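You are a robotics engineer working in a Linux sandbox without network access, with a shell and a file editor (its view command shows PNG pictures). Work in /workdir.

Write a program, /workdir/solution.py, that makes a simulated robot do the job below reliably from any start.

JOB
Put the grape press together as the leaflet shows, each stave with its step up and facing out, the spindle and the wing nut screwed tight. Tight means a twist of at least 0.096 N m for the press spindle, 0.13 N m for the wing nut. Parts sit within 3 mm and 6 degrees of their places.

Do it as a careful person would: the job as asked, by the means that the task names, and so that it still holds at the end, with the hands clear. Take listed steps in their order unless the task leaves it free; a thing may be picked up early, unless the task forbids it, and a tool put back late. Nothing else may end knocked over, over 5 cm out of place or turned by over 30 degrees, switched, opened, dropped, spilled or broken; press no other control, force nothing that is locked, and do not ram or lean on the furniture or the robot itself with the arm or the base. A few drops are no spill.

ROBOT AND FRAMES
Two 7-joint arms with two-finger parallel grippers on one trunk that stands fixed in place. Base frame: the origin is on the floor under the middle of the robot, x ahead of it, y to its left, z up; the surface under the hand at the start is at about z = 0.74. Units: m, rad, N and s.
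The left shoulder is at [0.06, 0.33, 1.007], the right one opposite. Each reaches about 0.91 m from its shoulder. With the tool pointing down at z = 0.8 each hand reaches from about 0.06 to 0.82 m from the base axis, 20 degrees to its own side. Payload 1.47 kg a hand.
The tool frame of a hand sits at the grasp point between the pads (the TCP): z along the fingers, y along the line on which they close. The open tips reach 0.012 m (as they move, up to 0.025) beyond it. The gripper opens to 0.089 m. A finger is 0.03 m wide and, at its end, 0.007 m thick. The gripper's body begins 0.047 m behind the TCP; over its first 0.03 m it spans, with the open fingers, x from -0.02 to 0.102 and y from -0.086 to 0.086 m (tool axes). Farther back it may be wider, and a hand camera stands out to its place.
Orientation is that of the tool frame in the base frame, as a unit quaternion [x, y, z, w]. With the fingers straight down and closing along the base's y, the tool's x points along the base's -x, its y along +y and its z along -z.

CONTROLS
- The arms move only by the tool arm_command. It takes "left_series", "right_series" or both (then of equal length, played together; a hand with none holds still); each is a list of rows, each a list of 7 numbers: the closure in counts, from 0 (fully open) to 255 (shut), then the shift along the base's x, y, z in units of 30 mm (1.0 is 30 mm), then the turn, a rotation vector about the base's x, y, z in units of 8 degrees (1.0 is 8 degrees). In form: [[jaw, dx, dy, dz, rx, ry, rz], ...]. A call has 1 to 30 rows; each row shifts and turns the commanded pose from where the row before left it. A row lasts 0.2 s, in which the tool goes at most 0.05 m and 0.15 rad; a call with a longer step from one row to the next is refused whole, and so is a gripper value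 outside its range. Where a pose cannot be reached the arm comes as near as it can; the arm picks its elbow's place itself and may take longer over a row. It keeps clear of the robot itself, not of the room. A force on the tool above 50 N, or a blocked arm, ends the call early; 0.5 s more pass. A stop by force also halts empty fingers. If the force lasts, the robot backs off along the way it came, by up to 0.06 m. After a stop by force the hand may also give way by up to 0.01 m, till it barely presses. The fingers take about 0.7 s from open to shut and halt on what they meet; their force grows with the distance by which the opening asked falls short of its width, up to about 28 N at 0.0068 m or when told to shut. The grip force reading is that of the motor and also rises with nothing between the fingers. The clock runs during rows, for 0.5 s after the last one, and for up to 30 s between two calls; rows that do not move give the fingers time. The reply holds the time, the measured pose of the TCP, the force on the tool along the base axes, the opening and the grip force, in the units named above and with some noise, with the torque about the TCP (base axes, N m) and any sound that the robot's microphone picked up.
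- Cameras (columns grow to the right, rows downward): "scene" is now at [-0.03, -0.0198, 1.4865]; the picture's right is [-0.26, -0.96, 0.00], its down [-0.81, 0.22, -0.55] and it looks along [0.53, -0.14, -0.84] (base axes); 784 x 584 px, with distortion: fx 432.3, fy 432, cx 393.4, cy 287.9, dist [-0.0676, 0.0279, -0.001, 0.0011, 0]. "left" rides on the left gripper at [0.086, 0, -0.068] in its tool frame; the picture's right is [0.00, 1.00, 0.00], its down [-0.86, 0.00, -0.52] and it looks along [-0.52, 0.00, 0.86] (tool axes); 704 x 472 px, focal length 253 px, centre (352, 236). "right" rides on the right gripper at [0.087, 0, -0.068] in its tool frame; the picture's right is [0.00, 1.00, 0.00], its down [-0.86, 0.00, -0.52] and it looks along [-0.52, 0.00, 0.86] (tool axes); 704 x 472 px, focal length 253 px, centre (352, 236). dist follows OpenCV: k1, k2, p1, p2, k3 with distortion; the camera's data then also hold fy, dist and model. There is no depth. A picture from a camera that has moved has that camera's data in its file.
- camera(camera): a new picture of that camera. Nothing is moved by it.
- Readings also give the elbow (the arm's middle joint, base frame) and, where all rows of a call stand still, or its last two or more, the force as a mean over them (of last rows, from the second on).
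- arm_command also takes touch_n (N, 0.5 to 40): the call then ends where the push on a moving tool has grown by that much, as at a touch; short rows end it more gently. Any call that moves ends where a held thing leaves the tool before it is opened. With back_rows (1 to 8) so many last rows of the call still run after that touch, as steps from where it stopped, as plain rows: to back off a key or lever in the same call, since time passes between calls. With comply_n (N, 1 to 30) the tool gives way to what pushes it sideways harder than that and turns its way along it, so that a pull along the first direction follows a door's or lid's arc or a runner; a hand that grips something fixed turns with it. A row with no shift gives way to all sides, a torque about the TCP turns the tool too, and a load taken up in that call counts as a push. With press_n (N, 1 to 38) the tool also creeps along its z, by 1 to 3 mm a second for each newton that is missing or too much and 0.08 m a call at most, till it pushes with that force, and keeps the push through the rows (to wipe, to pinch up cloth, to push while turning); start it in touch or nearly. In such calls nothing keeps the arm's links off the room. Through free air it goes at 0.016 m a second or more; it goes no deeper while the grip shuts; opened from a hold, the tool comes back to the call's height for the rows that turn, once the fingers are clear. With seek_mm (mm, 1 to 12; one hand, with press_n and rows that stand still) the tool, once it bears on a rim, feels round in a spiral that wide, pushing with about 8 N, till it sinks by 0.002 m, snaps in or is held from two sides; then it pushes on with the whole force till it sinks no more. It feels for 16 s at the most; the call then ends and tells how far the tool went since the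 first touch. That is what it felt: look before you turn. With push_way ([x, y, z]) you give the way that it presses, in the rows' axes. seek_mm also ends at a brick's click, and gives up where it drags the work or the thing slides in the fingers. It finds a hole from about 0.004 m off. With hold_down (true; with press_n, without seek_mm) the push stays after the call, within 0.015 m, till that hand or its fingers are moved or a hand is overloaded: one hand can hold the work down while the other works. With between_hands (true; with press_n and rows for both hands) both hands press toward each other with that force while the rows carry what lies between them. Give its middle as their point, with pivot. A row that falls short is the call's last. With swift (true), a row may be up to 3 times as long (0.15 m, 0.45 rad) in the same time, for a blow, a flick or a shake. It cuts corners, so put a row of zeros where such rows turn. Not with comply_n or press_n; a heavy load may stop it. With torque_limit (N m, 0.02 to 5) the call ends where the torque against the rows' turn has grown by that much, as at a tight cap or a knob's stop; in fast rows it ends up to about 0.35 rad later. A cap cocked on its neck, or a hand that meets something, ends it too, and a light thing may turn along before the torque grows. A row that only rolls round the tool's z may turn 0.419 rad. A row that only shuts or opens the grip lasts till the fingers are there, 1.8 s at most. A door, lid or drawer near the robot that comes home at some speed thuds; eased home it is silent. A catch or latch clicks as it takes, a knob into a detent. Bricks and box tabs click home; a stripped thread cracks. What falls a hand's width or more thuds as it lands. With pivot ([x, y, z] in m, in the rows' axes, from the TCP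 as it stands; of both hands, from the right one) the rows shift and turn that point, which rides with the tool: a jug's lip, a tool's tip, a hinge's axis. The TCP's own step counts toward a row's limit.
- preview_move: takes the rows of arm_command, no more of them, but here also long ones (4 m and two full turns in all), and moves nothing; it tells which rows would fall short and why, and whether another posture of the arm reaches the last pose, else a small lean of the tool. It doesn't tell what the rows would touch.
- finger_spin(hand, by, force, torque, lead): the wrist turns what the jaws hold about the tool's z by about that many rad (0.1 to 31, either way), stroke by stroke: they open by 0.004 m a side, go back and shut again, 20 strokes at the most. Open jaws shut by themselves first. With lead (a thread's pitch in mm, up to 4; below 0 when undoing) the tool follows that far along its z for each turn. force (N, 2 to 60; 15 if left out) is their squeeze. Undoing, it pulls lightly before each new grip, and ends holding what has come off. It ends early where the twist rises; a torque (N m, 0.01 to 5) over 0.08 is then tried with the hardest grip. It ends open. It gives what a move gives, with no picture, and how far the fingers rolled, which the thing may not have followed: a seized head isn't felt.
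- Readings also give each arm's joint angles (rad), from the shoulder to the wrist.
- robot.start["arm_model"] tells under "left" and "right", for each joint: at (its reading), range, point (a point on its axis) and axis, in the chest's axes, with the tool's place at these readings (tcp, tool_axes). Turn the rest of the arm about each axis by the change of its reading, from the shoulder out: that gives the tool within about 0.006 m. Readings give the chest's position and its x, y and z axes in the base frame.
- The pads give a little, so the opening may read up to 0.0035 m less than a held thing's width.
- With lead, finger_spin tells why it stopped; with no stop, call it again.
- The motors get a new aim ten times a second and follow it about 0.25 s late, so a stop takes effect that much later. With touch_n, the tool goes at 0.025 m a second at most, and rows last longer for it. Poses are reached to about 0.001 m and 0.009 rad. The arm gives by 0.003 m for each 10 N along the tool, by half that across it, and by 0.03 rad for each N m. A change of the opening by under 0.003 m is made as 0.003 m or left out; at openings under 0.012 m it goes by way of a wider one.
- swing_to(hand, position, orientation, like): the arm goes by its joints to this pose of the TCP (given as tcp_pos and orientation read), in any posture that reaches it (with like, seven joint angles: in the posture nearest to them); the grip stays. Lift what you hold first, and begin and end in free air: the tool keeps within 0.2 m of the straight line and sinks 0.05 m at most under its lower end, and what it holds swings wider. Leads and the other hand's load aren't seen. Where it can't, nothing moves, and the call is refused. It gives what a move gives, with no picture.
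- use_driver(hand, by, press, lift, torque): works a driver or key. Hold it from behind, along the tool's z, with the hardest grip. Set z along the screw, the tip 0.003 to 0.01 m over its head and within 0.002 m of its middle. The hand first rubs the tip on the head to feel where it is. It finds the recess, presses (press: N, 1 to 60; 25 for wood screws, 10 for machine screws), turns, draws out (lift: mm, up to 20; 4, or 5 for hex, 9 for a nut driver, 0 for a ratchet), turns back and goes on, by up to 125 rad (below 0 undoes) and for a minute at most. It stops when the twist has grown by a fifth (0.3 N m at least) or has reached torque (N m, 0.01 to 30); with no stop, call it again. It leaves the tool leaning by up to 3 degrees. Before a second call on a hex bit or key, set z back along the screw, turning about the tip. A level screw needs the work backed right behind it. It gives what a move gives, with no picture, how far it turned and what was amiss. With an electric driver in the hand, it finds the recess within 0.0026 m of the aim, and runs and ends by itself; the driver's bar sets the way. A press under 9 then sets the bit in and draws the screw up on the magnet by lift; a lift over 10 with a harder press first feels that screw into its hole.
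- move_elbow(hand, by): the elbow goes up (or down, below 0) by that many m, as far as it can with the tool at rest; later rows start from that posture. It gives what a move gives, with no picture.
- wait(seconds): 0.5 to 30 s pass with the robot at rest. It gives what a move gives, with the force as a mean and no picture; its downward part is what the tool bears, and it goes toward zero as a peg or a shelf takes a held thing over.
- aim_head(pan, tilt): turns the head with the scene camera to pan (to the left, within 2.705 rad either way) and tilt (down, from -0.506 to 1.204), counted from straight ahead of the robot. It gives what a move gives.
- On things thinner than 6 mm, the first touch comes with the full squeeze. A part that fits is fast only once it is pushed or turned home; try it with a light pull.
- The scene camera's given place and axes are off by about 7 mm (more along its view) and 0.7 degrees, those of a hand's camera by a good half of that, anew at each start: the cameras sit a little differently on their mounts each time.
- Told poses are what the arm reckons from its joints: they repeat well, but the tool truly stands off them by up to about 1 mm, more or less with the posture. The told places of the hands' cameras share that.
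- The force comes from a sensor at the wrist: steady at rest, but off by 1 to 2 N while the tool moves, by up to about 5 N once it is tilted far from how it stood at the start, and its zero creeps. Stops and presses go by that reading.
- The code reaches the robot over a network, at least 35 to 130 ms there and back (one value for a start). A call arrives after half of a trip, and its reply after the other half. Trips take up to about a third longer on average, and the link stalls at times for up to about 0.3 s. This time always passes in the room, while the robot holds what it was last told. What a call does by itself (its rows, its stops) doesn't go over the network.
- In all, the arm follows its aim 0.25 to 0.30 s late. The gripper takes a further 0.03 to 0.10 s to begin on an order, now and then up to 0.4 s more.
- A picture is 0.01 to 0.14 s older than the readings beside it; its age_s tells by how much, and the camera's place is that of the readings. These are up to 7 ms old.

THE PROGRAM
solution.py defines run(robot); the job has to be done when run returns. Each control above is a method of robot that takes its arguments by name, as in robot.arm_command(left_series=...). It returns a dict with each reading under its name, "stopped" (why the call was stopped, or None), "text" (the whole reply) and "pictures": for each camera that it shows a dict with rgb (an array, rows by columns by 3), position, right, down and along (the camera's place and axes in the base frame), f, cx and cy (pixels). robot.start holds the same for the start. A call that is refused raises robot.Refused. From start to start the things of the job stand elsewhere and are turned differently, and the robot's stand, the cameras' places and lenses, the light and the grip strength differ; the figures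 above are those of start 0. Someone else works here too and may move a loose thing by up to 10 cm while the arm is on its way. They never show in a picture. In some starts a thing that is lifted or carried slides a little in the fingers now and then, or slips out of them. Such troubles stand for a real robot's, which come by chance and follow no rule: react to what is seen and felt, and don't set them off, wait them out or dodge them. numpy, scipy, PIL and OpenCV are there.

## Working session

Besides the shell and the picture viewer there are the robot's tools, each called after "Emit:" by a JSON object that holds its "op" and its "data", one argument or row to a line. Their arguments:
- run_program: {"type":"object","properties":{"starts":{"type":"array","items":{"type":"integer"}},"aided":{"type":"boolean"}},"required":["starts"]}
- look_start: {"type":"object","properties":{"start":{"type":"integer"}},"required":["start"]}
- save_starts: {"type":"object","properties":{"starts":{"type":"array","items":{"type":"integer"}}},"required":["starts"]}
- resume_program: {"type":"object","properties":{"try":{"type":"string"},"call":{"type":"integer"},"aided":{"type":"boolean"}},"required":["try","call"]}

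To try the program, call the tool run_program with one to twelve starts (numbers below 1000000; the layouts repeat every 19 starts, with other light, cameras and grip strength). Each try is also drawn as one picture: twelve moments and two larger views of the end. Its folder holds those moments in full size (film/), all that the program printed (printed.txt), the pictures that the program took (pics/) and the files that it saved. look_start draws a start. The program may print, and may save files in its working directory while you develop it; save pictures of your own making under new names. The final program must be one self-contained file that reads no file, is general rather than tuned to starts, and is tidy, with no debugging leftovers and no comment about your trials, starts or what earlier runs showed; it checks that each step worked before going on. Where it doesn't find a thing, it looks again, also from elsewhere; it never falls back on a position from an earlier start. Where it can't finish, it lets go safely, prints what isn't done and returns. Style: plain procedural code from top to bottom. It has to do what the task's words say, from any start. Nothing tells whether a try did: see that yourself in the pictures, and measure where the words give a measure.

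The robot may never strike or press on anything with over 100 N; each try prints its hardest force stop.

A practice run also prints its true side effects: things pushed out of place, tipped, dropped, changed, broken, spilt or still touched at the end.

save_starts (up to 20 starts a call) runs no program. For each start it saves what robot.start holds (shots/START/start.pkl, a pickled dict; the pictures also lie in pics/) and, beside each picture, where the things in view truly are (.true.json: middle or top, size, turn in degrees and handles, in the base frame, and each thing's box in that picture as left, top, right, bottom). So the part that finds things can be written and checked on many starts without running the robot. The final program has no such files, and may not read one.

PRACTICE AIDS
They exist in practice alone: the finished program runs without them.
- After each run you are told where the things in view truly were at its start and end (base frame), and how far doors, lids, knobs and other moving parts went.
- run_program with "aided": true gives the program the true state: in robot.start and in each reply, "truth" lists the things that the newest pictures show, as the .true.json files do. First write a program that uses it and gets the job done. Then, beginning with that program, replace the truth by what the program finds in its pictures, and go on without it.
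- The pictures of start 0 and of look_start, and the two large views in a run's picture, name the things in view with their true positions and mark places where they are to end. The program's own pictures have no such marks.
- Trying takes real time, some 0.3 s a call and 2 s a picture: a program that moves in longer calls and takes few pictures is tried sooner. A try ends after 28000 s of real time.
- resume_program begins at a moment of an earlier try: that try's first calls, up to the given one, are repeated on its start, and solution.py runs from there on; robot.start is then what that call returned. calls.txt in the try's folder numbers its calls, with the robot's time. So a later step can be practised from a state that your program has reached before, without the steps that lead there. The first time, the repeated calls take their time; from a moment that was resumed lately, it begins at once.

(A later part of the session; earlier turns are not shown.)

```bash
cd /workdir && cat src/70_job.py src/99_hook.py dev/sub.py dev/resume.py dev/t.py
```

```text
# ---------------------------------------------------------------- the staves

def pocket(angle):
    """The seat of the stave at this angle from the back of the press."""
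    hoop = next(seat for part, seat in state["built"] if part is POCKET_HOOP)
    return pose_of(hoop[:3, 3], wrap(yaw_of(hoop), 180) + angle) @ pose_of((0.074, 0, 0))


def filled(angle):
    return any(part is STAVE and apart(seat, pocket(angle)) < 0.01 for part, seat in state["built"])


def stave_ways(sources, angle):
    """The hands and grips that take a stave from one of the sources to this pocket, easiest first."""
    ways = [(ease(hand, pose @ grip) + ease(hand, state["press"] @ pocket(angle) @ grip), hand, source, grip)
            for hand in HANDS for source, pose in sources for grip in (grip_pose(STAVE, g) for g in STAVE["grips"])]
    return [way[1:] for way in sorted(ways, key=lambda way: -way[0]) if way[0] > -np.inf]


def stand_stave(hand, angle):
    """Sets the held stave into a pocket. An offset that it needed is kept in mind for this hand's next stave."""
    travel(hand, shifted(goal_for(hand, pocket(angle)), z=0.05))
    see_press(look(hand))
    goal = goal_for(hand, pocket(angle)) @ pose_of(state[hand]["offset"])
    spot = set_in(hand, goal, 0.022, 0.0012)
    state[hand]["offset"] = state[hand]["offset"] + 0.6 * (inverse(goal) @ spot)[:3, 3]
    let_go(hand)


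def empty_slot(rack, slot):
    state["slots"].remove(slot)
    rack["part"] = state["rack"] = rack_with(state["slots"])


def stave_from_rack(angle):
    """Takes a stave from the rack to this pocket. Tells whether a hand can do that."""
    rack = find(state["rack"])
    for hand, slot, grip in stave_ways([(slot, rack["pose"] @ SLOTS[slot]) for slot in state["slots"]], angle):
        view = sight(hand, rack, rack["pose"] @ SLOTS[slot] @ grip, 0.026)
        if not view:
            raise Trouble("the rack isn't where it was")
        if refit(view, STAVE, rack["pose"] @ SLOTS[slot], 0.001, solids_about())[1] < 0.4:
            empty_slot(rack, slot)
            raise Trouble("a stave is missing from the rack")
        grasp(hand, STAVE, rack["pose"] @ SLOTS[slot], grip, 0.0204)
        stand_stave(hand, angle)
        empty_slot(rack, slot)
        confirm(hand, STAVE, pocket(angle))
        return True
    return False


def stave_from_pocket(source, angle):
    for hand, _, grip in stave_ways([(source, state["press"] @ pocket(source))], angle):
        travel(hand, shifted(state["press"] @ pocket(source) @ grip, z=0.075))
        set_jaws(hand, 0.026)
        see_press(look(hand))
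        grasp(hand, STAVE, state["press"] @ pocket(source), grip, 0.022)
        stand_stave(hand, angle)
        state["built"] = [(part, seat) for part, seat in state["built"] if apart(seat, pocket(source)) > 0.01]
        confirm(hand, STAVE, pocket(angle))
        return True
    return False


def fill_pocket(angle, spare):
    """Stands a stave in a pocket. Where no hand can serve it from the rack, the stave goes by way of the spare one."""
    if not (filled(angle) or stave_from_rack(angle)
            or (filled(spare) or stave_from_rack(spare)) and stave_from_pocket(spare, angle)):
        raise Trouble("no stave can be brought to its pocket")


# ---------------------------------------------------------------- the threads

PITCH = 0.002


def turn(hand, angle, **options):
    """Turns the tool clockwise about the upright, following the thread."""
    count = int(np.ceil(abs(angle) / 15))
    return play(hand, [np.array([0, 0, -PITCH * angle / 360, 0, 0, -np.radians(angle)]) / count] * count, **options)


def stroke(hand, limit):
    """Screws by half a turn, the last of it in small steps. Tells whether the twist has reached the limit."""
    end = yaw_of(state[hand]["aim"]) - 180
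    turn(hand, 180, torque_limit=0.08)
    while reading(hand, "ft_torque")[2] < limit:
        rest = wrap(yaw_of(state[hand]["aim"]) - end - 90) + 90
        if rest < 0.5:
            return False
        turn(hand, min(rest, 4))
    return True


def screw_down(hand, way, tight):
    """Screws the held part down by about that way, till the twist is tight."""
    part, limit = state[hand]["load"]["part"], reading(hand, "ft_torque")[2] + tight
    for count in range(int(2 * way / PITCH) + 8):
        if stroke(hand, limit):
            if abs(count * PITCH / 2 - way) > 0.004:
                raise Trouble(f"the {part['name']} gets tight at the wrong height")
            return
        if state[hand]["load"]:
            level = shifted(state[hand]["aim"], z=(tool(hand) - state[hand]["aim"])[2, 3])
            if rise(hand, 0.004, step=0.001, touch_n=4):
                raise Trouble(f"the thread of the {part['name']} didn't catch")
            move(hand, level)
            state[hand]["load"] = None
        set_jaws(hand, FULL_OPENING)
        play(hand, [[0, 0, 0, 0, 0, np.pi / 8]] * 8)
        set_jaws(hand, 0)
    raise Trouble(f"the {part['name']} doesn't get tight")


def screw_in_spindle():
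    seats = seats_at(0.056)
    hand, stand = fetch(STAND, seats, SPINDLE, pose_of((0, 0, 0.007)), 0.04)
    seat = best_seat(hand, state[hand]["load"]["held"], seats, turn=120)[1]
    bring(hand, seat, 0)
    set_in(hand, goal_for(hand, seat), 0, 0)
    screw_down(hand, 0.010, 0.2)
    stand["part"] = EMPTY_STAND
    let_go(hand)
    state["built"].append((SPINDLE, pose_of((0, 0, 0.046))))


def screw_on_nut():
    seats = seats_at(0.1795)
    hand, nut = fetch(NUT, seats)
    seat = best_seat(hand, state[hand]["load"]["held"], seats, turn=120)[1]
    bring(hand, seat, 0.0068)
    set_in(hand, goal_for(hand, seat), 0.0068, 0.002)
    screw_down(hand, 0.012, 0.3)
    forget(nut)
    let_go(hand)
    state["built"].append((NUT, pose_of((0, 0, 0.1686))))


# ---------------------------------------------------------------- the job

def get_ready():
    """Finds the base, calibrates both hand cameras on it and looks where the parts lie."""
    state.update(loose=[], built=[], press=find_base())
    if not (calibrate("right") and calibrate("left")):
        raise Trouble("the press base wasn't seen clearly")
    state["built"].append((BASE, np.eye(4)))
    survey([state["rack"], TOP_HOOP, BLOCK, BLOCK], "left")
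    survey([POCKET_HOOP, PLATE, DISC, STAND, NUT], "right")


STEPS = [
    ("the search for the parts", get_ready, ()),
    ("the drain disc", put_on, (DISC, seats_at(0.04), 0.016, 0.001)),
    ("the pocket hoop", put_on, (POCKET_HOOP, seats_at(0.04, (0, 180)), 0.0295, 0.0012)),
    *[("the back staves", fill_pocket, (angle, 90)) for angle in (-90, -60, -30, 0, 30, 60, 90)],
    *[("the front staves", fill_pocket, (angle, 120)) for angle in (-120, -150, 180, 150, 120)],
    ("the top hoop", put_on, (TOP_HOOP, seats_at(0.1262), 0.0188, 0.0015, 0.0105)),
    ("the spindle", screw_in_spindle, ()),
    ("the pressing plate", put_on, (PLATE, seats_at(0.056), 0.1303, 0.002, 0.016)),
    ("the first block", put_on, (BLOCK, seats_at(0.112), 0.0743, 0.002)),
    ("the second block", put_on, (BLOCK, seats_at(0.1403), 0.046, 0.002)),
    ("the wing nut", screw_on_nut, ()),
]


def begin():
    start = state["reading"] = robot.start
    slots = list(range(len(SLOTS)))
    state.update(loose=[], built=[], chest=pose_of(start["chest position"]), slots=slots, rack=rack_with(slots))
    for hand in HANDS:
        model = start["arm_model"][hand]
        state[hand] = dict(model=model, shoulder=carry(state["chest"], model["point"][0]), aim=tool(hand), jaw=0,
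                           camera=inverse(tool(hand)) @ told_camera(start["pictures"][hand]), mount=np.zeros(6),
                           table=0.74, offset=np.zeros(3), load=None, settled=True)


def attempt(step, *arguments):
    """Runs a step. Gives what went wrong, or None."""
    try:
        step(*arguments)
    except Trouble as trouble:
        return str(trouble)
    return None


def run(the_robot):
    global robot
    robot = the_robot
    begin()
    for number, (_, step, arguments) in enumerate(STEPS):
        for _ in range(5):
            fault = attempt(step, *arguments)
            if not fault:
                break
            for hand in HANDS:
                attempt(free_hand, hand)
        else:
            print(f"Not done, because {fault}: {', '.join(dict.fromkeys(name for name, _, _ in STEPS[number:]))}.")
            break
    for hand in HANDS:
        attempt(travel, hand, PARKS[hand])


# ---------------------------------------------------------------- dev hook
import pickle, time, copy, inspect, traceback
np.set_printoptions(suppress=True, linewidth=200, precision=1)
DEV = dict(calls=0, views=[], snaps={})
_print = print
def print(*a):
    _print(*a, file=open('log.txt', 'a'))
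    if str(a[0]).startswith(('Not done', 'CRASH', 'END', 'TROUBLE', '##')): _print(*[str(x)[-260:] for x in a])
_ti = Trouble.__init__
def _init(self, m):
    _ti(self, m); print('TROUBLE c%d' % DEV['calls'], m, *([_mm(tool(state['last']))] if 'slipped' in m else []))
Trouble.__init__ = _init
RESUME = None
#RESUME
def _mm(p): return '[%s|%.1f t%.1f]' % (' '.join('%.1f' % v for v in p[:3, 3] * 1000), yaw_of(p), tilt_of(p))
def _who():
    return '/'.join(list(dict.fromkeys(f.function for f in inspect.stack(0)[2:8][::-1] if not f.function.startswith(('_', '<')) and f.function not in ('play', 'call', 'run', 'move', 'f')))[-2:])
_call = call
def call(control, **a):
    try:
        r = _call(control, **a)
    except robot.Refused as e:
        print('REFUSED', control, str(e)[:300]); raise
    DEV['calls'] += 1
    h = a.get('hand') or ('left' if 'left_series' in a else 'right')
    if control != 'wait':
        ex = [l for l in r['text'].split('\n') if not l.startswith(('left_', 'right_', 'chest', 'head', 'time', 'stops so', 'left joints', 'right joints')) and 'mean force' not in l]
        ex = [e.replace("; the commanded pose now lies on the row's line, as far along as the tool got", '').replace('the force on the tool changed by as much as was asked', 'TOUCH') for e in ex]
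        print(' c%d %.0f %s %s %s F%s T%s w%.1f %s' % (DEV['calls'], r['time'], h[0], _who(), _mm(tool(h)), r[h + '_wrist_force'], r[h + '_ft_torque'], r[h + '_grip_width'] * 1000, ex or ''))
    return r
_make_view = make_view
def make_view(hand, picture, width):
    v = _make_view(hand, picture, width); DEV['calls'] += 1; v['n'] = DEV['calls']
    DEV['views'].append(dict(hand=hand, n=v['n'], who=_who(), w=width, mount=state[hand]['mount'].copy(), camera=state[hand]['camera'],
        picture={k: (cv2.imencode('.png', np.asarray(x))[1] if k == 'rgb' else x) for k, x in picture.items()}, fits=[],
        things=[(t['part']['name'], t['pose'].copy()) for t in things_about()], slots=list(state.get('slots', []))))
    v['dev'] = DEV['views'][-1]
    return v
_fit = fit
def fit(views, part, start, *a, **k):
    p, q = _fit(views, part, start, *a, **k)
    if part['name'] == 'load': return p, q
    views[-1]['dev']['fits'].append((part['name'], p.copy(), q, _who()))
    if q > 0.55 or 'scan' not in _who():
        print('   FIT v%d %s %s %s q%.2f moved %s' % (views[-1]['n'], _who(), part['name'], _mm(p), q, _mm(inverse(start) @ p)))
    return p, q
_set_in = set_in
def set_in(hand, goal, *a, **k):
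    c = DEV['calls']; name = state[hand]['load']['part']['name']
    try:
        return _set_in(hand, goal, *a, **k)
    finally:
        print('  SET', name, hand, 'calls', DEV['calls'] - c, 'off', (inverse(goal) @ tool(hand))[:3, 3] * 1000 * [1, 1, -1], 'learnt', state[hand]['offset'] * 1000)
_see_load = see_load
def see_load(view):
    load = state[view['hand']]['load']; held = load['held']
    _see_load(view)
    print('  HELD', load['part']['name'], (load['held'] - held)[:3, 3] * 1000, 'tilt %.1f' % tilt_of(inverse(held) @ load['held']))
_run = run
def run(r):
    global begin
    t = time.process_time()
    def logged(i, name, step, args):
        key = '%02d %s %s' % (i, name, args[0] if step is fill_pocket else '')
        def f(*a):
            print('STEP', key, 'call', DEV['calls'], 'cpu %.0f' % (time.process_time() - t))
            DEV['snaps'][(DEV['calls'], i, key)] = pickle.dumps({k: v for k, v in state.items() if k != 'reading'})
            pickle.dump(DEV, open('dev.pkl', 'wb')) if i in (3, 15) else 0
            step(*a)
        return name, f, args
    STEPS[:] = [logged(i, *s) for i, s in enumerate(STEPS)]
    if RESUME:
        import base64, zlib
        DEV['calls'], i, blob = RESUME
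        def begin():
            state.update(pickle.loads(zlib.decompress(base64.b64decode(blob)))); state['reading'] = r.start
            known = {p['name']: p for p in globals().values() if isinstance(p, dict) and 'sparse' in p}
            known['stave rack'] = state['rack'] = rack_with(state['slots'])
            for th in state['loose']: th['part'] = known.get(th['part']['name'], th['part'])
            state['built'] = [(known[p['name']], s) for p, s in state['built']]
        STEPS[:] = STEPS[i:]
        if 'experiment' in globals(): STEPS[:] = [('experiment', experiment, ())]
    try:
        _run(r)
    except Exception as e:
        print('TB', traceback.format_exc()); print('CRASH', repr(e))
    print('END calls', DEV['calls'], 'cpu %.0f' % (time.process_time() - t))
    pickle.dump(DEV, open('dev.pkl', 'wb'))
def sub(f,*pairs):
    f='/workdir/src/'+f; s=open(f).read()
    for a,b in pairs:
        if isinstance(a,tuple):
            i=s.index(a[0]); j=s.index(a[1],i) if a[1] else len(s); s=s[:i]+b+s[j:]
        else:
            assert a in s,(f,a)
            s=s.replace(a,b)
    open(f,'w').write(s)
import sys,pickle,glob,base64,zlib
run,key=sys.argv[1:3]
D=pickle.load(open(f'/workdir/runs/{run}/dev.pkl','rb'))
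k=[k for k in D['snaps'] if (key.startswith('c') and key[1:].isdigit() and k[0]==int(key[1:])) or key in k[2]][0]; blob=D['snaps'][k]
s=''.join(open(f).read() for f in sorted(glob.glob('/workdir/src/*.py')))
s=s.replace('#RESUME',f'RESUME = ({k[0]}, {k[1]}, {base64.b64encode(zlib.compress(blob)).decode()!r})')
if len(sys.argv)>3: s+=open(sys.argv[3]).read()
open('/workdir/solution.py','w').write(s); print(run,k)
import sys,glob,pickle,json,time
sys.path.insert(0,'/workdir/dev')
from mont import shots,gam,mont
exec(''.join(open(f).read() for f in sorted(glob.glob('/workdir/src/*.py')) if not f.endswith('99_hook.py')))
np.set_printoptions(suppress=True,linewidth=170,precision=2)
CAM=pose_of([0.0865,0,-0.068]); _a=np.arcsin(0.5185); CAM[:3,:3]=np.array([[0,1,0],[-np.cos(_a),0,-np.sin(_a)],[-np.sin(_a),0,np.cos(_a)]]).T
def load(run):
    s=shots(run)
    for h in ('left','right'):
        cs=[c for c in s if c['hand']==h]
        if not cs: continue
        Ts=[]
        for c in cs:
            T=pose_of(c['tcp']); T[:3,:3]=Rotation.from_quat(c['quat']).as_matrix(); Ts.append(inverse(T)@told_camera(c))
        T=np.median(Ts,0); T[:3,:3]=Rotation.from_matrix(T[:3,:3]).as_matrix()
        state[h]=dict(camera=T,mount=np.zeros(6))
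    V=[]
    for c in s:
        if c['hand']=='scene': continue
        v=make_view(c['hand'],c,c['w']); v['name']=c['name']; v['rgb']=c['rgb']; V.append(v)
    return V,s[0].get('T')
def show(v,part,pose,half=None,k=4,solids=(),found=True):
    e=moved(pose,part['edges']); px=project(v,e[:,:3])
    vis=in_picture(v,px)&~hidden(v,e[:,:3],[*v['solids'],*moved_solids(pose,part['solids']),*solids])
    q=px[vis] if vis.any() else px
    c=(q.min(0)+q.max(0))/2; half=half or int((q.max(0)-q.min(0)).max()/2+10)
    x0,y0=int(c[0]-half),int(c[1]-half); 
    if k is None or k>20: k=(k or 500)/(2*half)
    M=np.array([[k,0,-k*x0],[0,k,-k*y0]],float)
    im=cv2.warpAffine(gam(v['rgb'],0.6),M,(int(2*half*k),int(2*half*k)),flags=cv2.INTER_CUBIC)
    for p in px[vis]: cv2.circle(im,(int(round((p[0]-x0)*k*8)),int(round((p[1]-y0)*k*8))),8,(0,255,0),-1,cv2.LINE_AA,3)
    return im
def residuals(items,part):
    """items: (view,pose,mount,solids). Per edge group: offset along the level normal and in z (mm)."""
    for gi,g in enumerate(part['groups']):
        A=[];b=[];nv=0;nc=0
        sub=dict(part,edges=g)
        for v,pose,mount,sol in items:
            state[v['hand']]['mount']=mount
            m=match(v,sub,pose,2,sol); nv+=m['visible']; nc+=m['close']
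            if not len(m['points']): continue
            idx=[np.argmin(abs(g[:,:3]-p).sum(1)) for p in m['points']]; t=g[idx,3:]
            n=np.c_[t[:,1],-t[:,0],0*t[:,0]]; z=np.tile([0,0,1.],(len(t),1))
            if abs(t[0,2])>0.9: n=np.tile([1.,0,0],(len(t),1)); z=np.tile([0,1.,0],(len(t),1))
            f=lambda d:((project(v,carry(pose,m['points']+d))-m['pixels'])*m['normals']).sum(1)
            e=f(0); A.append(np.c_[f(n*1e-3)-e,f(z*1e-3)-e]); b.append(-e)
        if not A: print(gi,'none'); continue
        A=np.vstack(A); b=np.concatenate(b); x=np.zeros(2)
        for _ in range(20):
            w=1/(1+((A@x-b)/0.4)**2); x=np.linalg.solve(A.T@(A*w[:,None])+np.eye(2)*1e-1,A.T@(b*w))
        print(gi,'p0',g[0,:3]*1000,'out,z',x,'n',len(b),'vis',nv,'close %.2f'%(nc/max(nv,1)),'mad %.2f'%np.median(abs(A@x-b)))
RUNS=['013_start19','013_start21']+['014_start%d'%k for k in (0,9,26,30,35,41)]
def profile(items,r,z,solids=(),reach=2.5,bins=180):
    part=shape([ring(r,z,bins)],solids); A=[];B=[]
    for v,pose,mount,sol in items:
        state[v['hand']]['mount']=mount; m=match(v,part,pose,reach,sol)
        if not len(m['points']): continue
        c=inverse(pose)@camera_of(v); d=np.c_[(m['pixels']-v['centre'])/v['f'],np.ones(len(m['pixels']))]@c[:3,:3].T
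        P=c[:3,3]+d*((z-c[2,3])/d[:,2])[:,None]; A.append(np.arctan2(P[:,1],P[:,0])); B.append(np.hypot(P[:,0],P[:,1]))
    A=np.concatenate(A);B=np.concatenate(B); k=np.round(A/2/np.pi*bins).astype(int)%bins
    pr=np.array([np.median(B[k==i]) if (k==i).any() else np.nan for i in range(bins)]); pr[np.isnan(pr)]=np.nanmean(pr)
    F=np.fft.rfft(pr-pr.mean())/bins*2; top=np.argsort(-abs(F))[:3]
    print('mean %.2f'%(pr.mean()*1e3),[(int(n),round(abs(F[n])*1e3,2),round(-np.degrees(np.angle(F[n]))/max(n,1),1)) for n in top],'min %.2f max %.2f'%(pr.min()*1e3,pr.max()*1e3))
    return pr
def tune(make,x,items,slack,rounds=4):
    """items: list of [views,pose,mount,solids]; fits geometry parameters (mm) with a free pose per item."""
    names=list(x); v0=np.array([x[n] for n in names],float)
    mk=lambda v:make(**{n:a*1e-3 for n,a in zip(names,v)})
    for it in range(rounds):
        part=mk(v0); D=[(mk(v0+np.eye(len(v0))[i]*1e-4)['edges'][:,:3]-part['edges'][:,:3])/1e-4 for i in range(len(v0))]
        from scipy.spatial import cKDTree
        tree=cKDTree(part['edges'][:,:3]); N=np.eye(len(v0))*3.; g=np.zeros(len(v0)); Q=[]
        for I in items:
            vs,p,m,sol=I; state[vs[0]['hand']]['mount']=m; p,q=fit(vs,part,p,slack,sol,reaches=(2.5,2,1.5)); I[1]=p; Q.append(q); rows=[];es=[]
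            for v in vs:
                mm=match(v,part,p,2,sol)
                if not len(mm['points']): continue
                idx=tree.query(mm['points'])[1]; f=lambda P:((project(v,carry(p,P))-mm['pixels'])*mm['normals']).sum(1)
                e=f(mm['points']); rows.append(np.c_[np.array([(f(mm['points']+d[idx]*1e-2)-e)/1e-2 for d in D]).T,np.array([(f(carry(nudge(np.eye(6)[i]*1e-5),mm['points']))-e)/1e-5*slack[i] for i in range(6)]).T]); es.append(e)
            A=np.vstack(rows); e=np.concatenate(es); w=1/(1+(e/0.5)**2); H=A.T@(A*w[:,None]); b=A.T@(e*w); n=len(v0)
            C=np.linalg.inv(H[n:,n:]+np.eye(6)*0.36); N+=H[:n,:n]-H[:n,n:]@C@H[n:,:n]; g+=b[:n]-H[:n,n:]@C@b[n:]
        v0=v0-1.5*np.linalg.solve(N,g)
    print({n:round(float(a),2) for n,a in zip(names,v0)},'q',np.array(Q))
    return mk(v0)
def loadrun(run):
    D=pickle.load(open(f'/workdir/runs/{run}/dev.pkl','rb')); V={}
    for d in D['views']:
        p=dict(d['picture']); p['rgb']=cv2.imdecode(p['rgb'],1); h=d['hand']
        state[h]=dict(camera=d['camera'],mount=d['mount'])
        v=make_view(h,p,d['w']); v.update(rgb=p['rgb'],dev=d); V[d['n']]=v
    return V
def use(v): state[v['hand']]=dict(camera=v['dev']['camera'],mount=v['dev']['mount'],table=0.74); return v
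def fitted(v,name,k=-1): return [f for f in v['dev']['fits'] if f[0]==name][k][1]
def at(run,n,D={}):
    """Restores the state of the step that view n belongs to."""
    if run not in D: D[run]=pickle.load(open(f'/workdir/runs/{run}/dev.pkl','rb'))['snaps']
    k=max(k for k in D[run] if k[0]<n); state.update(pickle.loads(D[run][k]))
    known={p['name']:p for p in globals().values() if isinstance(p,dict) and 'sparse' in p}
    state['built']=[(known[p['name']],s) for p,s in state['built']]
    for th in state['loose']: th['part']=known.get(th['part']['name'],th['part']) if 'rack' not in th['part']['name'] else th['part']
    return k
```

View /workdir/start0/pics/000_scene.png

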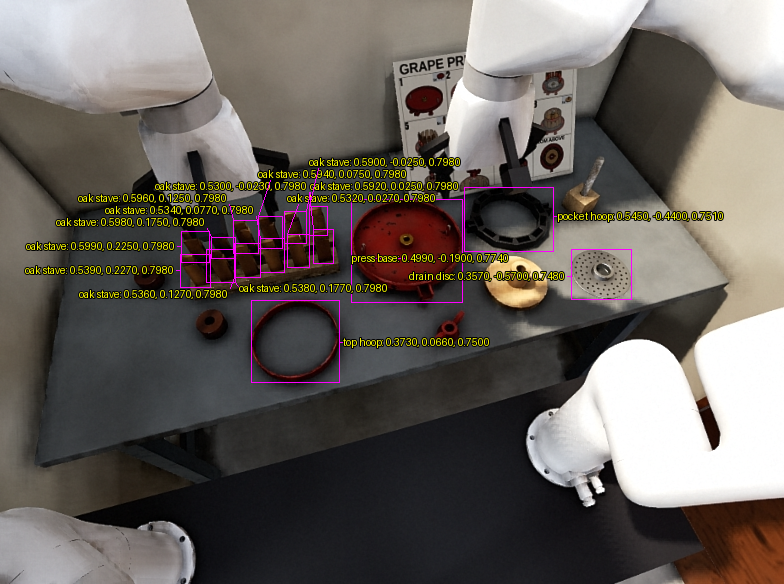

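```bash
cd /workdir; ls runs/021_start80; grep -n "STEP\|SET\|TROUBLE\|HELD" runs/021_start80/log.txt | cut -c1-200
```

```text
calls.txt
dev.pkl
film
film.png
log.txt
pics
printed.txt
solution.py
1:STEP 00 the search for the parts  call 0 cpu 0
67:STEP 01 the drain disc  call 67 cpu 38
80:  HELD drain disc [ 0.6 -0.3 -0.3] tilt 0.3
85:  SET drain disc right calls 3 off [-0.3  0.6  0.5] learnt [0. 0. 0.]
91:STEP 02 the pocket hoop  call 87 cpu 39
105:  HELD pocket hoop [ 0.7 -0.   0.1] tilt 0.2
110:  SET pocket hoop right calls 3 off [-0.2  0.4 -0.6] learnt [0. 0. 0.]
116:STEP 03 the back staves -90 call 108 cpu 42
135:  SET stave right calls 3 off [ 0.6  0.  -0.8] learnt [0. 0. 0.]
141:STEP 04 the back staves -60 call 129 cpu 43
159:  SET stave right calls 3 off [ 0.5  0.1 -0.8] learnt [ 0. -0.  0.]
165:STEP 05 the back staves -30 call 149 cpu 43
183:  SET stave right calls 3 off [ 0.6  0.6 -0.8] learnt [-0. -0.  0.]
189:STEP 06 the back staves 0 call 169 cpu 44
256:  SET stave left calls 51 off [ 2.1 -0.1 -0.9] learnt [0. 0. 0.]
262:STEP 07 the back staves 30 call 238 cpu 45
281:  SET stave right calls 3 off [ 0.   0.2 -0.7] learnt [-0. -0.  0.]
287:STEP 08 the back staves 60 call 259 cpu 46
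359:TROUBLE c329 the stave doesn't go in
360:  SET stave left calls 56 off [ 1.5 -2.2 20.9] learnt [ 1.4  0.  -0. ]
367:  SET stave left calls 3 off [0.1 0.4 0.1] learnt [ 1.4  0.  -0. ]
370:STEP 08 the back staves 60 call 337 cpu 47
442:TROUBLE c407 the stave doesn't go in
443:  SET stave left calls 56 off [ 1.2 -2.3 20.7] learnt [ 1.4  0.  -0. ]
450:  SET stave left calls 3 off [-0.4  0.1 -0. ] learnt [ 1.4  0.  -0. ]
453:STEP 08 the back staves 60 call 415 cpu 48
525:TROUBLE c485 the stave doesn't go in
526:  SET stave left calls 56 off [ 1.9 -2.1 20.9] learnt [ 1.4  0.  -0. ]
533:  SET stave left calls 3 off [-0.   0.3 -0.4] learnt [ 1.4  0.  -0. ]
536:STEP 08 the back staves 60 call 493 cpu 49
608:TROUBLE c563 the stave doesn't go in
609:  SET stave left calls 56 off [ 1.3 -1.4 21.2] learnt [ 1.4  0.  -0. ]
616:  SET stave left calls 3 off [-0.3  0.3 -0.1] learnt [ 1.4  0.  -0. ]
619:STEP 08 the back staves 60 call 571 cpu 50
691:TROUBLE c641 the stave doesn't go in
692:  SET stave left calls 56 off [ 1.3 -1.9 21.1] learnt [ 1.4  0.  -0. ]
699:  SET stave left calls 3 off [-0.3  0.3  0.1] learnt [ 1.4  0.  -0. ]
```

```bash
cd /workdir && sed -n '40,66p;189,215p;250,262p;287,312p' runs/021_start80/log.txt | cut -c1-210
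```

```text
   FIT v50 get_ready/calibrate press base [468.4 -141.1 741.3|0.0 t0.4] q0.93 moved [0.5 -0.2 -1.6|-0.0 t0.4]
 c51 70 l travel/swing [487.0 -78.4 940.4|-139.7 t24.9] F[0.0, -0.2, 0.0] T[0.02, 0.0, -0.02] w88.7 
 c52 72 l calibrate/travel [487.0 -78.0 925.6|-139.6 t24.9] F[-0.3, -0.3, 0.9] T[0.08, -0.07, -0.01] w88.7 
   FIT v53 get_ready/calibrate press base [469.0 -142.1 740.1|-0.0 t0.4] q0.93 moved [0.1 0.8 0.2|-0.1 t0.4]
 c54 73 l calibrate/travel [487.1 -78.0 940.1|-139.6 t24.9] F[0.0, 0.0, 0.3] T[0.01, 0.01, -0.01] w88.7 
 c55 74 l travel/swing [409.9 -157.8 935.8|-169.8 t0.2] F[-0.7, -0.3, -0.5] T[0.02, -0.07, 0.01] w88.7 
   FIT v57 get_ready/calibrate press base [467.6 -145.8 741.8|-0.4 t0.5] q0.97 moved [0.7 0.0 -1.0|-0.5 t0.5]
   FIT v57 get_ready/calibrate press base [462.2 -142.2 740.6|-0.1 t0.0] q0.88 moved [0.0 -0.1 -0.5|-0.0 t0.0]
 c58 80 l travel/swing [322.3 217.6 1050.2|0.0 t24.8] F[0.2, -0.1, -0.3] T[0.0, 0.0, 0.01] w88.7 
   FIT v60 scan/refit stave rack [528.5 158.6 740.6|-171.6 t0.0] q0.61 moved [0.1 0.6 0.0|0.4 t0.0]
   FIT v60 scan/refit stave rack [587.9 167.4 740.5|-171.7 t0.0] q0.96 moved [-0.4 -0.0 -0.1|0.3 t0.0]
   FIT v60 scan/refit top hoop [352.0 103.5 740.5|-1.2 t0.0] q0.92 moved [0.5 -0.8 -0.1|-1.2 t0.0]
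   FIT v60 scan/refit top hoop [354.6 95.2 740.5|-1.8 t0.0] q0.61 moved [-0.9 1.9 -0.1|-1.8 t0.0]
   FIT v60 scan/refit block [386.1 380.5 740.7|-0.0 t0.0] q0.93 moved [-0.3 0.2 0.1|-0.0 t0.0]
   FIT v60 scan/refit block [283.9 256.5 740.7|0.0 t0.0] q0.92 moved [0.4 0.2 0.1|0.0 t0.0]
   FIT v60 scan/refit block [283.9 256.5 740.7|0.0 t0.0] q0.92 moved [0.4 0.2 0.1|0.0 t0.0]
   FIT v60 scan/refit block [274.5 -58.8 740.6|0.0 t0.0] q0.67 moved [1.0 -0.0 -0.0|0.0 t0.0]
 c61 107 l travel/swing [299.9 360.1 1100.4|0.0 t0.3] F[-0.2, -0.5, 0.3] T[0.07, -0.04, -0.01] w88.7 
 c62 109 r travel/swing [322.8 -502.3 1050.8|0.2 t25.0] F[-0.3, 0.7, 0.7] T[-0.08, 0.0, -0.03] w88.7 
   FIT v64 scan/refit pocket hoop [492.3 -390.8 739.2|-1.4 t0.0] q0.74 moved [0.6 0.6 -0.6|-0.4 t0.0]
   FIT v64 scan/refit pressing plate [317.3 -349.3 740.1|-0.9 t0.0] q0.92 moved [-0.4 -0.9 0.3|-0.9 t0.0]
   FIT v64 scan/refit pressing plate [315.0 -519.3 739.8|-0.0 t0.0] q0.61 moved [0.2 0.1 -0.0|-0.0 t0.0]
   FIT v64 scan/refit drain disc [312.1 -522.6 740.2|2.8 t0.0] q0.85 moved [0.3 -0.2 0.4|2.8 t0.0]
   FIT v64 scan/refit spindle's stand [469.4 -551.4 739.9|-37.6 t0.0] q0.93 moved [-0.2 -0.2 0.1|-0.6 t0.0]
   FIT v64 scan/refit wing nut [338.6 -113.5 739.8|67.0 t0.0] q0.59 moved [1.1 -0.5 -0.0|-3.0 t0.0]
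 c65 122 r travel/swing [261.8 -122.0 1050.9|0.1 t25.0] F[-0.3, 0.4, 0.6] T[-0.04, -0.01, -0.02] w88.7 
   FIT v67 scan/refit wing nut [271.9 -59.1 739.8|78.9 t0.0] q0.85 moved [0.0 0.5 -0.0|-0.1 t0.0]
STEP 06 the back staves 0 call 169 cpu 44
 c170 330 r travel/swing [299.8 -460.0 1100.3|-0.0 t0.4] F[-0.1, -0.1, 0.3] T[0.01, -0.03, 0.0] w22.0 
 c171 332 l travel/swing [546.2 240.0 939.9|-81.7 t0.3] F[-0.2, -0.2, -0.2] T[0.04, -0.03, -0.01] w88.7 
 c172 334 l sight/travel [546.3 240.2 910.4|-81.6 t0.2] F[-0.1, -0.1, 0.2] T[0.01, -0.01, -0.01] w88.7 
 c173 335 l sight/set_jaws [546.3 240.2 910.5|-81.6 t0.2] F[0.0, 0.0, 0.2] T[0.0, 0.01, 0.0] w25.6 
   FIT v174 sight/refit stave rack [588.4 168.8 740.2|-171.7 t0.0] q0.90 moved [-0.6 -0.0 -0.4|-0.0 t0.0]
   FIT v174 stave_from_rack/refit stave [547.4 238.4 745.8|-170.7 t0.0] q0.77 moved [0.5 0.2 0.2|1.0 t0.0]
 c175 337 l stave_from_rack/grasp [547.7 238.8 875.3|-81.6 t0.2] F[-0.2, -0.2, 0.2] T[0.03, -0.03, 0.0] w25.6 
 c176 340 l stave_from_rack/grasp [547.9 239.0 845.1|-81.6 t0.2] F[-0.2, -0.5, 0.2] T[0.07, -0.03, 0.0] w25.6 
 c177 342 l stave_from_rack/grasp [547.8 239.2 834.9|-81.6 t0.2] F[-0.1, -0.2, -0.1] T[0.04, -0.01, 0.0] w25.6 
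 c178 343 l grasp/set_jaws [547.8 239.2 835.0|-81.6 t0.3] F[0.0, -0.4, -0.2] T[0.07, -0.02, 0.0] w12.1 
 c179 345 l grasp/rise [548.2 238.3 875.5|-81.6 t0.3] F[0.0, -0.4, -0.4] T[0.06, 0.0, 0.01] w12.1 
 c180 347 l stand_stave/travel [547.4 238.6 1009.2|-81.6 t0.2] F[0.4, -0.4, -0.1] T[0.05, 0.06, 0.0] w12.1 
 c181 352 l travel/swing [531.8 -137.6 1009.6|89.5 t3.2] F[-0.1, 0.0, -0.1] T[0.0, -0.02, 0.0] w12.1 
 c182 355 l stand_stave/travel [535.5 -141.7 919.7|89.6 t0.5] F[-0.1, -0.2, -0.3] T[0.03, -0.01, 0.01] w12.1 
   FIT v183 stand_stave/see_press press [462.2 -142.3 740.3|-0.0 t0.0] q0.80 moved [-0.1 -0.1 -0.3|0.0 t0.0]
 c184 357 l stand_stave/set_in [535.9 -144.1 900.0|89.6 t0.5] F[0.1, -0.3, -0.1] T[0.04, 0.02, -0.01] w12.1 
 c185 361 l stand_stave/set_in [536.1 -144.3 891.4|89.6 t0.5] F[0.2, -0.6, 0.6] T[0.06, 0.02, 0.0] w12.1 ['stopped in row 15 (left hand): TOUCH']
 c186 362 l set_in/rise [535.8 -144.2 897.4|89.6 t0.5] F[0.0, -0.2, -0.3] T[0.03, 0.0, -0.01] w12.1 
 c187 364 l stand_stave/set_in [534.8 -143.8 897.2|89.6 t0.5] F[0.1, -0.2, -0.3] T[0.04, 0.01, -0.01] w12.1 
 c188 366 l stand_stave/set_in [534.9 -144.0 891.3|89.6 t0.5] F[0.2, -0.1, 0.5] T[-0.03, 0.01, -0.02] w12.1 ['stopped in row 11 (left hand): TOUCH']
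 c189 368 l set_in/rise [534.4 -144.7 897.2|89.6 t0.5] F[-0.1, -0.6, -0.3] T[0.08, -0.01, 0.0] w12.1 
 c190 369 l stand_stave/set_in [535.5 -144.8 896.9|89.6 t0.5] F[-0.2, -0.1, -0.2] T[0.01, -0.02, 0.0] w12.1 
 c191 372 l stand_stave/set_in [535.5 -145.2 891.3|89.6 t0.5] F[0.0, -0.1, 0.4] T[-0.03, -0.02, 0.0] w12.1 ['stopped in row 12 (left hand): TOUCH']
 c192 373 l set_in/rise [535.1 -145.8 897.0|89.6 t0.5] F[0.1, 0.1, -0.2] T[-0.01, 0.0, 0.0] w12.1 
 c193 375 l stand_stave/set_in [536.2 -145.0 896.8|89.6 t0.5] F[-0.2, 0.3, -0.2] T[-0.05, -0.03, 0.0] w12.1 
 c194 377 l stand_stave/set_in [536.5 -145.2 891.4|89.6 t0.5] F[-0.1, 0.0, 0.4] T[-0.01, -0.02, 0.0] w12.1 ['stopped in row 10 (left hand): TOUCH']
 c229 440 l stand_stave/set_in [537.3 -141.8 897.3|89.6 t0.5] F[0.3, 0.1, -0.2] T[-0.02, 0.05, -0.01] w12.1 
 c230 443 l stand_stave/set_in [536.7 -142.2 889.9|89.6 t0.3] F[-0.1, -0.1, 0.1] T[0.06, 0.06, 0.0] w12.1 ['stopped in row 12 (left hand): TOUCH']
 c231 445 l set_in/rise [536.6 -142.0 896.1|89.6 t0.5] F[0.3, -0.2, 0.0] T[0.04, 0.04, -0.01] w12.1 
 c232 446 l stand_stave/set_in [535.6 -141.7 896.9|89.6 t0.5] F[0.1, -0.4, 0.0] T[0.06, 0.02, -0.01] w12.1 
 c233 449 l stand_stave/set_in [535.8 -141.7 884.5|89.6 t0.5] F[0.5, 0.0, -0.2] T[0.01, 0.08, -0.01] w12.1 
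 c234 453 l stand_stave/set_in [535.9 -141.8 869.2|89.6 t0.4] F[0.1, 0.6, 2.9] T[0.01, 0.13, -0.01] w12.1 
  SET stave left calls 51 off [ 2.1 -0.1 -0.9] learnt [0. 0. 0.]
 c235 454 l let_go/set_jaws [536.0 -141.7 868.1|89.6 t0.4] F[0.3, -0.5, 0.2] T[0.07, 0.04, -0.01] w22.0 
 c236 456 l let_go/rise [535.8 -141.8 892.7|89.6 t0.4] F[0.2, -0.1, 0.1] T[0.02, 0.03, -0.01] w22.0 
 c237 457 l stave_from_rack/confirm [535.8 -141.7 943.3|89.6 t0.4] F[0.1, -0.4, 0.2] T[0.06, 0.01, -0.01] w22.0 
   FIT v238 confirm/see_press press [462.4 -142.4 740.4|-0.3 t0.0] q0.80 moved [0.2 -0.1 -0.2|-0.2 t0.0]
   FIT v238 confirm/refit stave [536.2 -143.3 780.9|-0.8 t0.0] q0.77 moved [0.1 0.5 0.1|-0.3 t0.0]
STEP 07 the back staves 30 call 238 cpu 45
STEP 08 the back staves 60 call 259 cpu 46
 c260 504 r travel/swing [299.7 -460.0 1100.2|-0.2 t0.2] F[-0.7, -0.5, 0.1] T[0.08, -0.12, 0.0] w22.0 
 c261 508 l travel/swing [553.6 190.5 939.7|98.3 t0.2] F[-0.1, -0.3, -0.2] T[0.04, -0.01, -0.01] w22.0 
 c262 509 l sight/travel [553.1 190.8 910.5|98.3 t0.3] F[0.3, -0.3, 0.3] T[0.05, 0.04, 0.0] w22.0 
 c263 511 l sight/set_jaws [553.1 190.7 910.6|98.3 t0.3] F[0.0, -0.4, 0.3] T[0.06, 0.0, 0.0] w25.9 
   FIT v264 sight/refit stave rack [588.2 168.1 740.2|-171.7 t0.0] q0.89 moved [0.4 0.5 -0.4|-0.1 t0.0]
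   FIT v264 stave_from_rack/refit stave [554.9 188.8 745.7|-171.5 t0.0] q0.88 moved [0.0 -0.3 0.1|0.2 t0.0]
 c265 512 l stave_from_rack/grasp [554.2 188.1 875.9|98.3 t0.3] F[0.0, -0.4, 0.0] T[0.05, 0.0, 0.01] w25.9 
 c266 515 l stave_from_rack/grasp [554.9 188.0 845.0|98.3 t0.3] F[0.2, -0.5, 0.1] T[0.07, 0.03, 0.0] w25.9 
 c267 517 l stave_from_rack/grasp [554.7 188.1 835.7|98.3 t0.3] F[0.0, -0.2, 0.3] T[0.03, 0.0, 0.01] w25.9 
 c268 518 l grasp/set_jaws [554.7 188.1 835.8|98.3 t0.3] F[0.0, -0.3, 0.4] T[0.03, -0.01, 0.0] w12.1 
 c269 521 l grasp/rise [555.0 187.9 875.4|98.3 t0.3] F[0.2, -0.4, -0.4] T[0.06, 0.03, -0.01] w12.1 
 c270 523 l stand_stave/travel [555.4 188.0 1009.5|98.2 t0.3] F[0.2, -0.4, -0.3] T[0.06, 0.03, -0.01] w12.1 
 c271 526 l travel/swing [498.0 -76.7 1010.2|-30.4 t0.1] F[0.3, -0.4, -0.3] T[0.07, 0.05, 0.0] w12.1 
 c272 528 l stand_stave/travel [497.7 -76.3 921.0|-30.3 t0.0] F[0.4, 0.1, 0.1] T[-0.02, 0.06, -0.01] w12.1 
   FIT v273 stand_stave/see_press press [462.0 -141.7 740.2|-0.5 t0.0] q0.74 moved [-0.3 -0.3 -0.4|-0.3 t0.0]
 c274 530 l stand_stave/set_in [500.4 -79.1 900.3|-30.9 t0.0] F[0.1, -0.3, 0.0] T[0.05, 0.02, 0.0] w12.1 
 c275 534 l stand_stave/set_in [500.9 -79.7 891.8|-30.9 t0.0] F[0.2, -0.4, 0.6] T[0.02, -0.01, 0.01] w12.1 ['stopped in row 14 (left hand): TOUCH']
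 c276 535 l set_in/rise [500.8 -79.2 898.0|-30.9 t0.0] F[0.1, -0.1, -0.4] T[0.01, 0.02, -0.01] w12.1 
 c277 537 l stand_stave/set_in [501.2 -78.2 897.8|-30.9 t0.0] F[0.3, -0.2, -0.6] T[0.03, 0.05, -0.01] w12.1 
 c278 540 l stand_stave/set_in [501.6 -78.5 891.8|-30.9 t0.0] F[0.7, -0.5, 0.3] T[0.03, 0.08, -0.01] w12.1 ['stopped in row 12 (left hand): TOUCH']
 c279 541 l set_in/rise [501.4 -78.1 898.3|-30.9 t0.0] F[0.2, -0.2, -0.5] T[0.03, 0.03, 0.0] w12.1 
 c280 542 l stand_stave/set_in [500.4 -78.0 897.9|-30.9 t0.0] F[0.2, -0.3, 0.0] T[0.05, 0.03, 0.0] w12.1 
 c281 545 l stand_stave/set_in [500.4 -78.0 891.7|-30.9 t0.0] F[0.5, -0.3, 0.6] T[0.03, 0.02, 0.0] w12.1 ['stopped in row 10 (left hand): TOUCH']
 c282 546 l set_in/rise [500.0 -77.7 897.2|-30.9 t0.0] F[0.2, -0.1, -0.4] T[0.01, 0.02, -0.01] w12.1 
 c283 548 l stand_stave/set_in [499.8 -79.7 896.7|-30.9 t0.0] F[-0.1, -0.5, 0.0] T[0.07, -0.02, -0.01] w12.1 
```

```bash
cd /workdir && for s in 77 78 79 81 82 83 84 86; do echo == $s; grep "SET stave\|TROUBLE" runs/021_start$s/log.txt | awk '{printf "%s | ", $0}' | sed 's/  SET stave//g; s/learnt \[[^]]*\]//g; s/calls//g; s/off//g' | cut -c1-900; echo; done
```

```text
== 77
 right  9  [-0.5 -0.7 -1. ]  |  right  9  [-0.3 -0.1 -0.7]  |  right  3  [ 0.8  0.8 -0.6]  |  left  3  [ 0.1  0.2 -0.8]  |  left  3  [-0.1 -0.4 -0.8]  |  right  9  [-1.3 -0.1 -0.6]  |  left  3  [ 0.3  0.6 -1. ]  |  right  18  [ 0.9  1.1 -1. ]  |  left  3  [-0.  -0.2 -1.2]  |  left  3  [-0.5 -0.6 -1.3]  |  left  3  [ 0.4 -0.9 -1.5]  |  left  3  [-0.1 -0.4 -1.1]  | 

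== 78
 right  9  [-0.4 -0.9  0.1]  |  left  15  [-0.5  0.7 -0.9]  |  right  3  [0.8 0.5 0.1]  |  left  3  [-0.2  0.  -0.7]  |  right  3  [0.8 0.  0.5]  |  left  3  [-0.2  0.  -1. ]  |  right  3  [ 0.8  0.6 -0. ]  |  left  15  [-0.3  1.  -0.6]  |  right  3  [0.2 0.6 0.7]  |  left  3  [-0.2 -0.2 -0.3]  |  right  18  [0.9 0.8 0.7]  |  left  3  [-0.4 -0.2 -0.5]  |  left  3  [ 0.3 -0.2 -1. ]  |  right  3  [-0.4  0.5  0.4]  |  left  3  [ 0.1 -0.8 -1.1]  |  right  9  [-1.1 -0.3  0. ]  |  left  6  [ 0.1 -1.4 -1. ]  |  left  3  [-0.3 -0.7 -1.1]  | TROUBLE c534 no stave can be brought to its pocket | TROUBLE c534 no stave can be brought to its pocket | TROUBLE c534 no stave can be brought to its pocket | TROUBLE c534 no stave can be brought to its pocket | TROUBLE c534 no stave can be brought to its pocket | 

== 79
 left  3  [ 0.4  0.4 -0.9]  |  left  3  [-0.3  0.4 -0.9]  |  left  12  [-1.   1.1 -0.7]  |  left  9  [-1.3 -0.  -0.7]  |  left  3  [-0.7 -0.  -0.5]  |  left  18  [ 1.7  0.8 -1.1]  |  left  3  [-0.3 -0.  -1.4]  |  left  3  [ 0.2 -0.3 -0.9]  |  left  3  [ 0.4 -0.3 -1.8]  |  left  3  [ 0.4 -0.1 -0.7]  |  left  3  [ 0.1 -1.  -0.3]  |  left  3  [ 0.2 -0.6 -1. ]  | 

== 81
 right  3  [ 0.1 -0.  -0.4]  |  right  3  [ 0.6 -0.1 -0.5]  |  right  3  [0.4 0.5 2.2]  |  right  6  [ 0.9 -0.9 -0.2]  |  right  3  [ 0.5 -0.1  1.1]  |  left  3  [ 0.1  0.4 -0.7]  |  left  3  [-0.2 -0.2  8.3]  |  right  3  [-0.4 -0.  -1.4]  |  left  12  [-0.7  0.9  2.2]  |  left  3  [ 0.4  0.6 -1.3]  |  left  3  [ 0.3 -0.1 -1.1]  |  left  3  [ 0.4 -0.4 -1.2]  | TROUBLE c399 the thread of the spindle didn't catch | TROUBLE c400 the spindle slipped out of the fingers [462.6 -140.8 1013.9|-15.1 t0.1] | TROUBLE c407 the spindle isn't between the fingers | TROUBLE c417 the spindle isn't between the fingers | TROUBLE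 c427 the spindle isn't between the fingers | TROUBLE c437 the spindle isn't between the fingers | 

== 82
 left  3  [-0.1  0.4 -0.1]  |  left  3  [ 0.4  0.5 -0.4]  |  left  3  [ 0.1  0.8 -0.2]  |  left  3  [0.  0.5 0.1]  |  left  3  [-0.5  0.6  0.1]  |  left  3  [ 0.3 -0.4 -1.5]  |  left  3  [-0.8 -0.1 -1. ]  |  left  3  [ 0.2 -0.  -1.1]  |  left  3  [ 0.  -1.  -1.1]  |  left  3  [ 0.1 -0.6 -1.2]  |  left  3  [-0.1 -0.1 -0.7]  |  left  3  [-0.4 -1.2 10.6]  | TROUBLE c388 the thread of the spindle didn't catch | TROUBLE c389 the spindle slipped out of the fingers [562.7 -39.2 1021.6|-14.9 t0.1] | TROUBLE c396 the spindle isn't between the fingers | TROUBLE c406 the spindle isn't between the fingers | TROUBLE c416 the spindle isn't between the fingers | TROUBLE c426 the spindle isn't between the fingers | 

== 83
 left  3  [ 0.2 -0.  -0.2]  |  right  3  [ 0.5 -0.4 -0.3]  |  left  18  [ 0.8  0.5 -0.3]  |  right  3  [ 0.3 -0.2  0.2]  |  left  3  [-0.1  0.1 -0.1]  |  right  3  [ 0.3  0.2 -0.2]  |  left  18  [0.2 0.2 0.1]  |  right  3  [0.8 0.7 0.4]  |  left  3  [-0.7 -0.4 -0.7]  | TROUBLE c399 the stave doesn't go in |  left  56  [ 1.  -1.8 21.2]  |  left  6  [ 0.  -1.6  0.1]  | TROUBLE c480 the stave doesn't go in |  left  56  [ 2.  -2.4 20.9]  |  left  6  [-0.4 -1.3  0. ]  |  left  30  [-2.1 -1.  -0.7]  |  left  18  [0.7 0.3 0.2]  |  left  9  [-0.7 -0.8 -1.2]  |  left  9  [-0.5 -0.3 -0.6]  |  left  3  [ 0.1 -0.4 -0.6]  |  left  15  [ 0.2  1.  -1. ]  |  left  15  [ 0.8  0.7 -0.2]  | TROUBLE c885 the thread of the wing nut didn't catch | TROUBLE c886 the wing nut slipped out of the fingers [562.6 -89.8 989.1|-23.5 t0.5] | TROUBLE c916 the wing nut wasn't found | TROUBLE c941 the wing nut wasn't foun

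== 84
 left  3  [0.4 0.4 6.5]  |  left  3  [0.5 1.  0.8]  |  left  3  [-0.4  0.3 -1. ]  |  left  3  [-0.4  0.7  3.5]  |  left  3  [-0.5  0.2 -0.4]  |  left  9  [-0.2 -0.3 -0.6]  |  left  15  [-0.7  0.5 -0.7]  |  left  3  [ 0.5 -0.7 -0.7]  |  left  3  [ 0.1 -0.3 -0.7]  |  left  3  [ 0.4 -0.3 -0.9]  |  left  3  [ 0.4 -0.7 -1.1]  |  left  6  [-0.4 -1.2  1.7]  | 

== 86
 left  12  [-1.1  0.6 -0.4]  |  left  3  [-0.3  0.4 -0.5]  |  left  9  [-1.6 -0.5 -0.1]  |  left  3  [-1.1  0.7 -0.5]  |  left  3  [-0.7 -0.1 -0.2]  |  left  18  [ 1.9  1.  -0.7]  |  left  3  [-0.4 -0.5  0.1]  |  left  3  [-0.   0.1 -0.7]  |  left  3  [ 0.5 -0.1 -0.5]  |  left  3  [ 0.3 -0.1 -0.7]  |  left  3  [ 0.4 -0.7 -1.1]  |  left  6  [-0.1 -1.6 -0.6]  | TROUBLE c424 the thread of the spindle didn't catch | TROUBLE c425 the spindle slipped out of the fingers [562.2 -38.9 1018.2|-15.4 t0.5] | TROUBLE c432 the spindle isn't between the fingers | TROUBLE c442 the spindle isn't between the fingers | TROUBLE c452 the spindle isn't between the fingers | TROUBLE c462 the spindle isn't between the fingers | 
```

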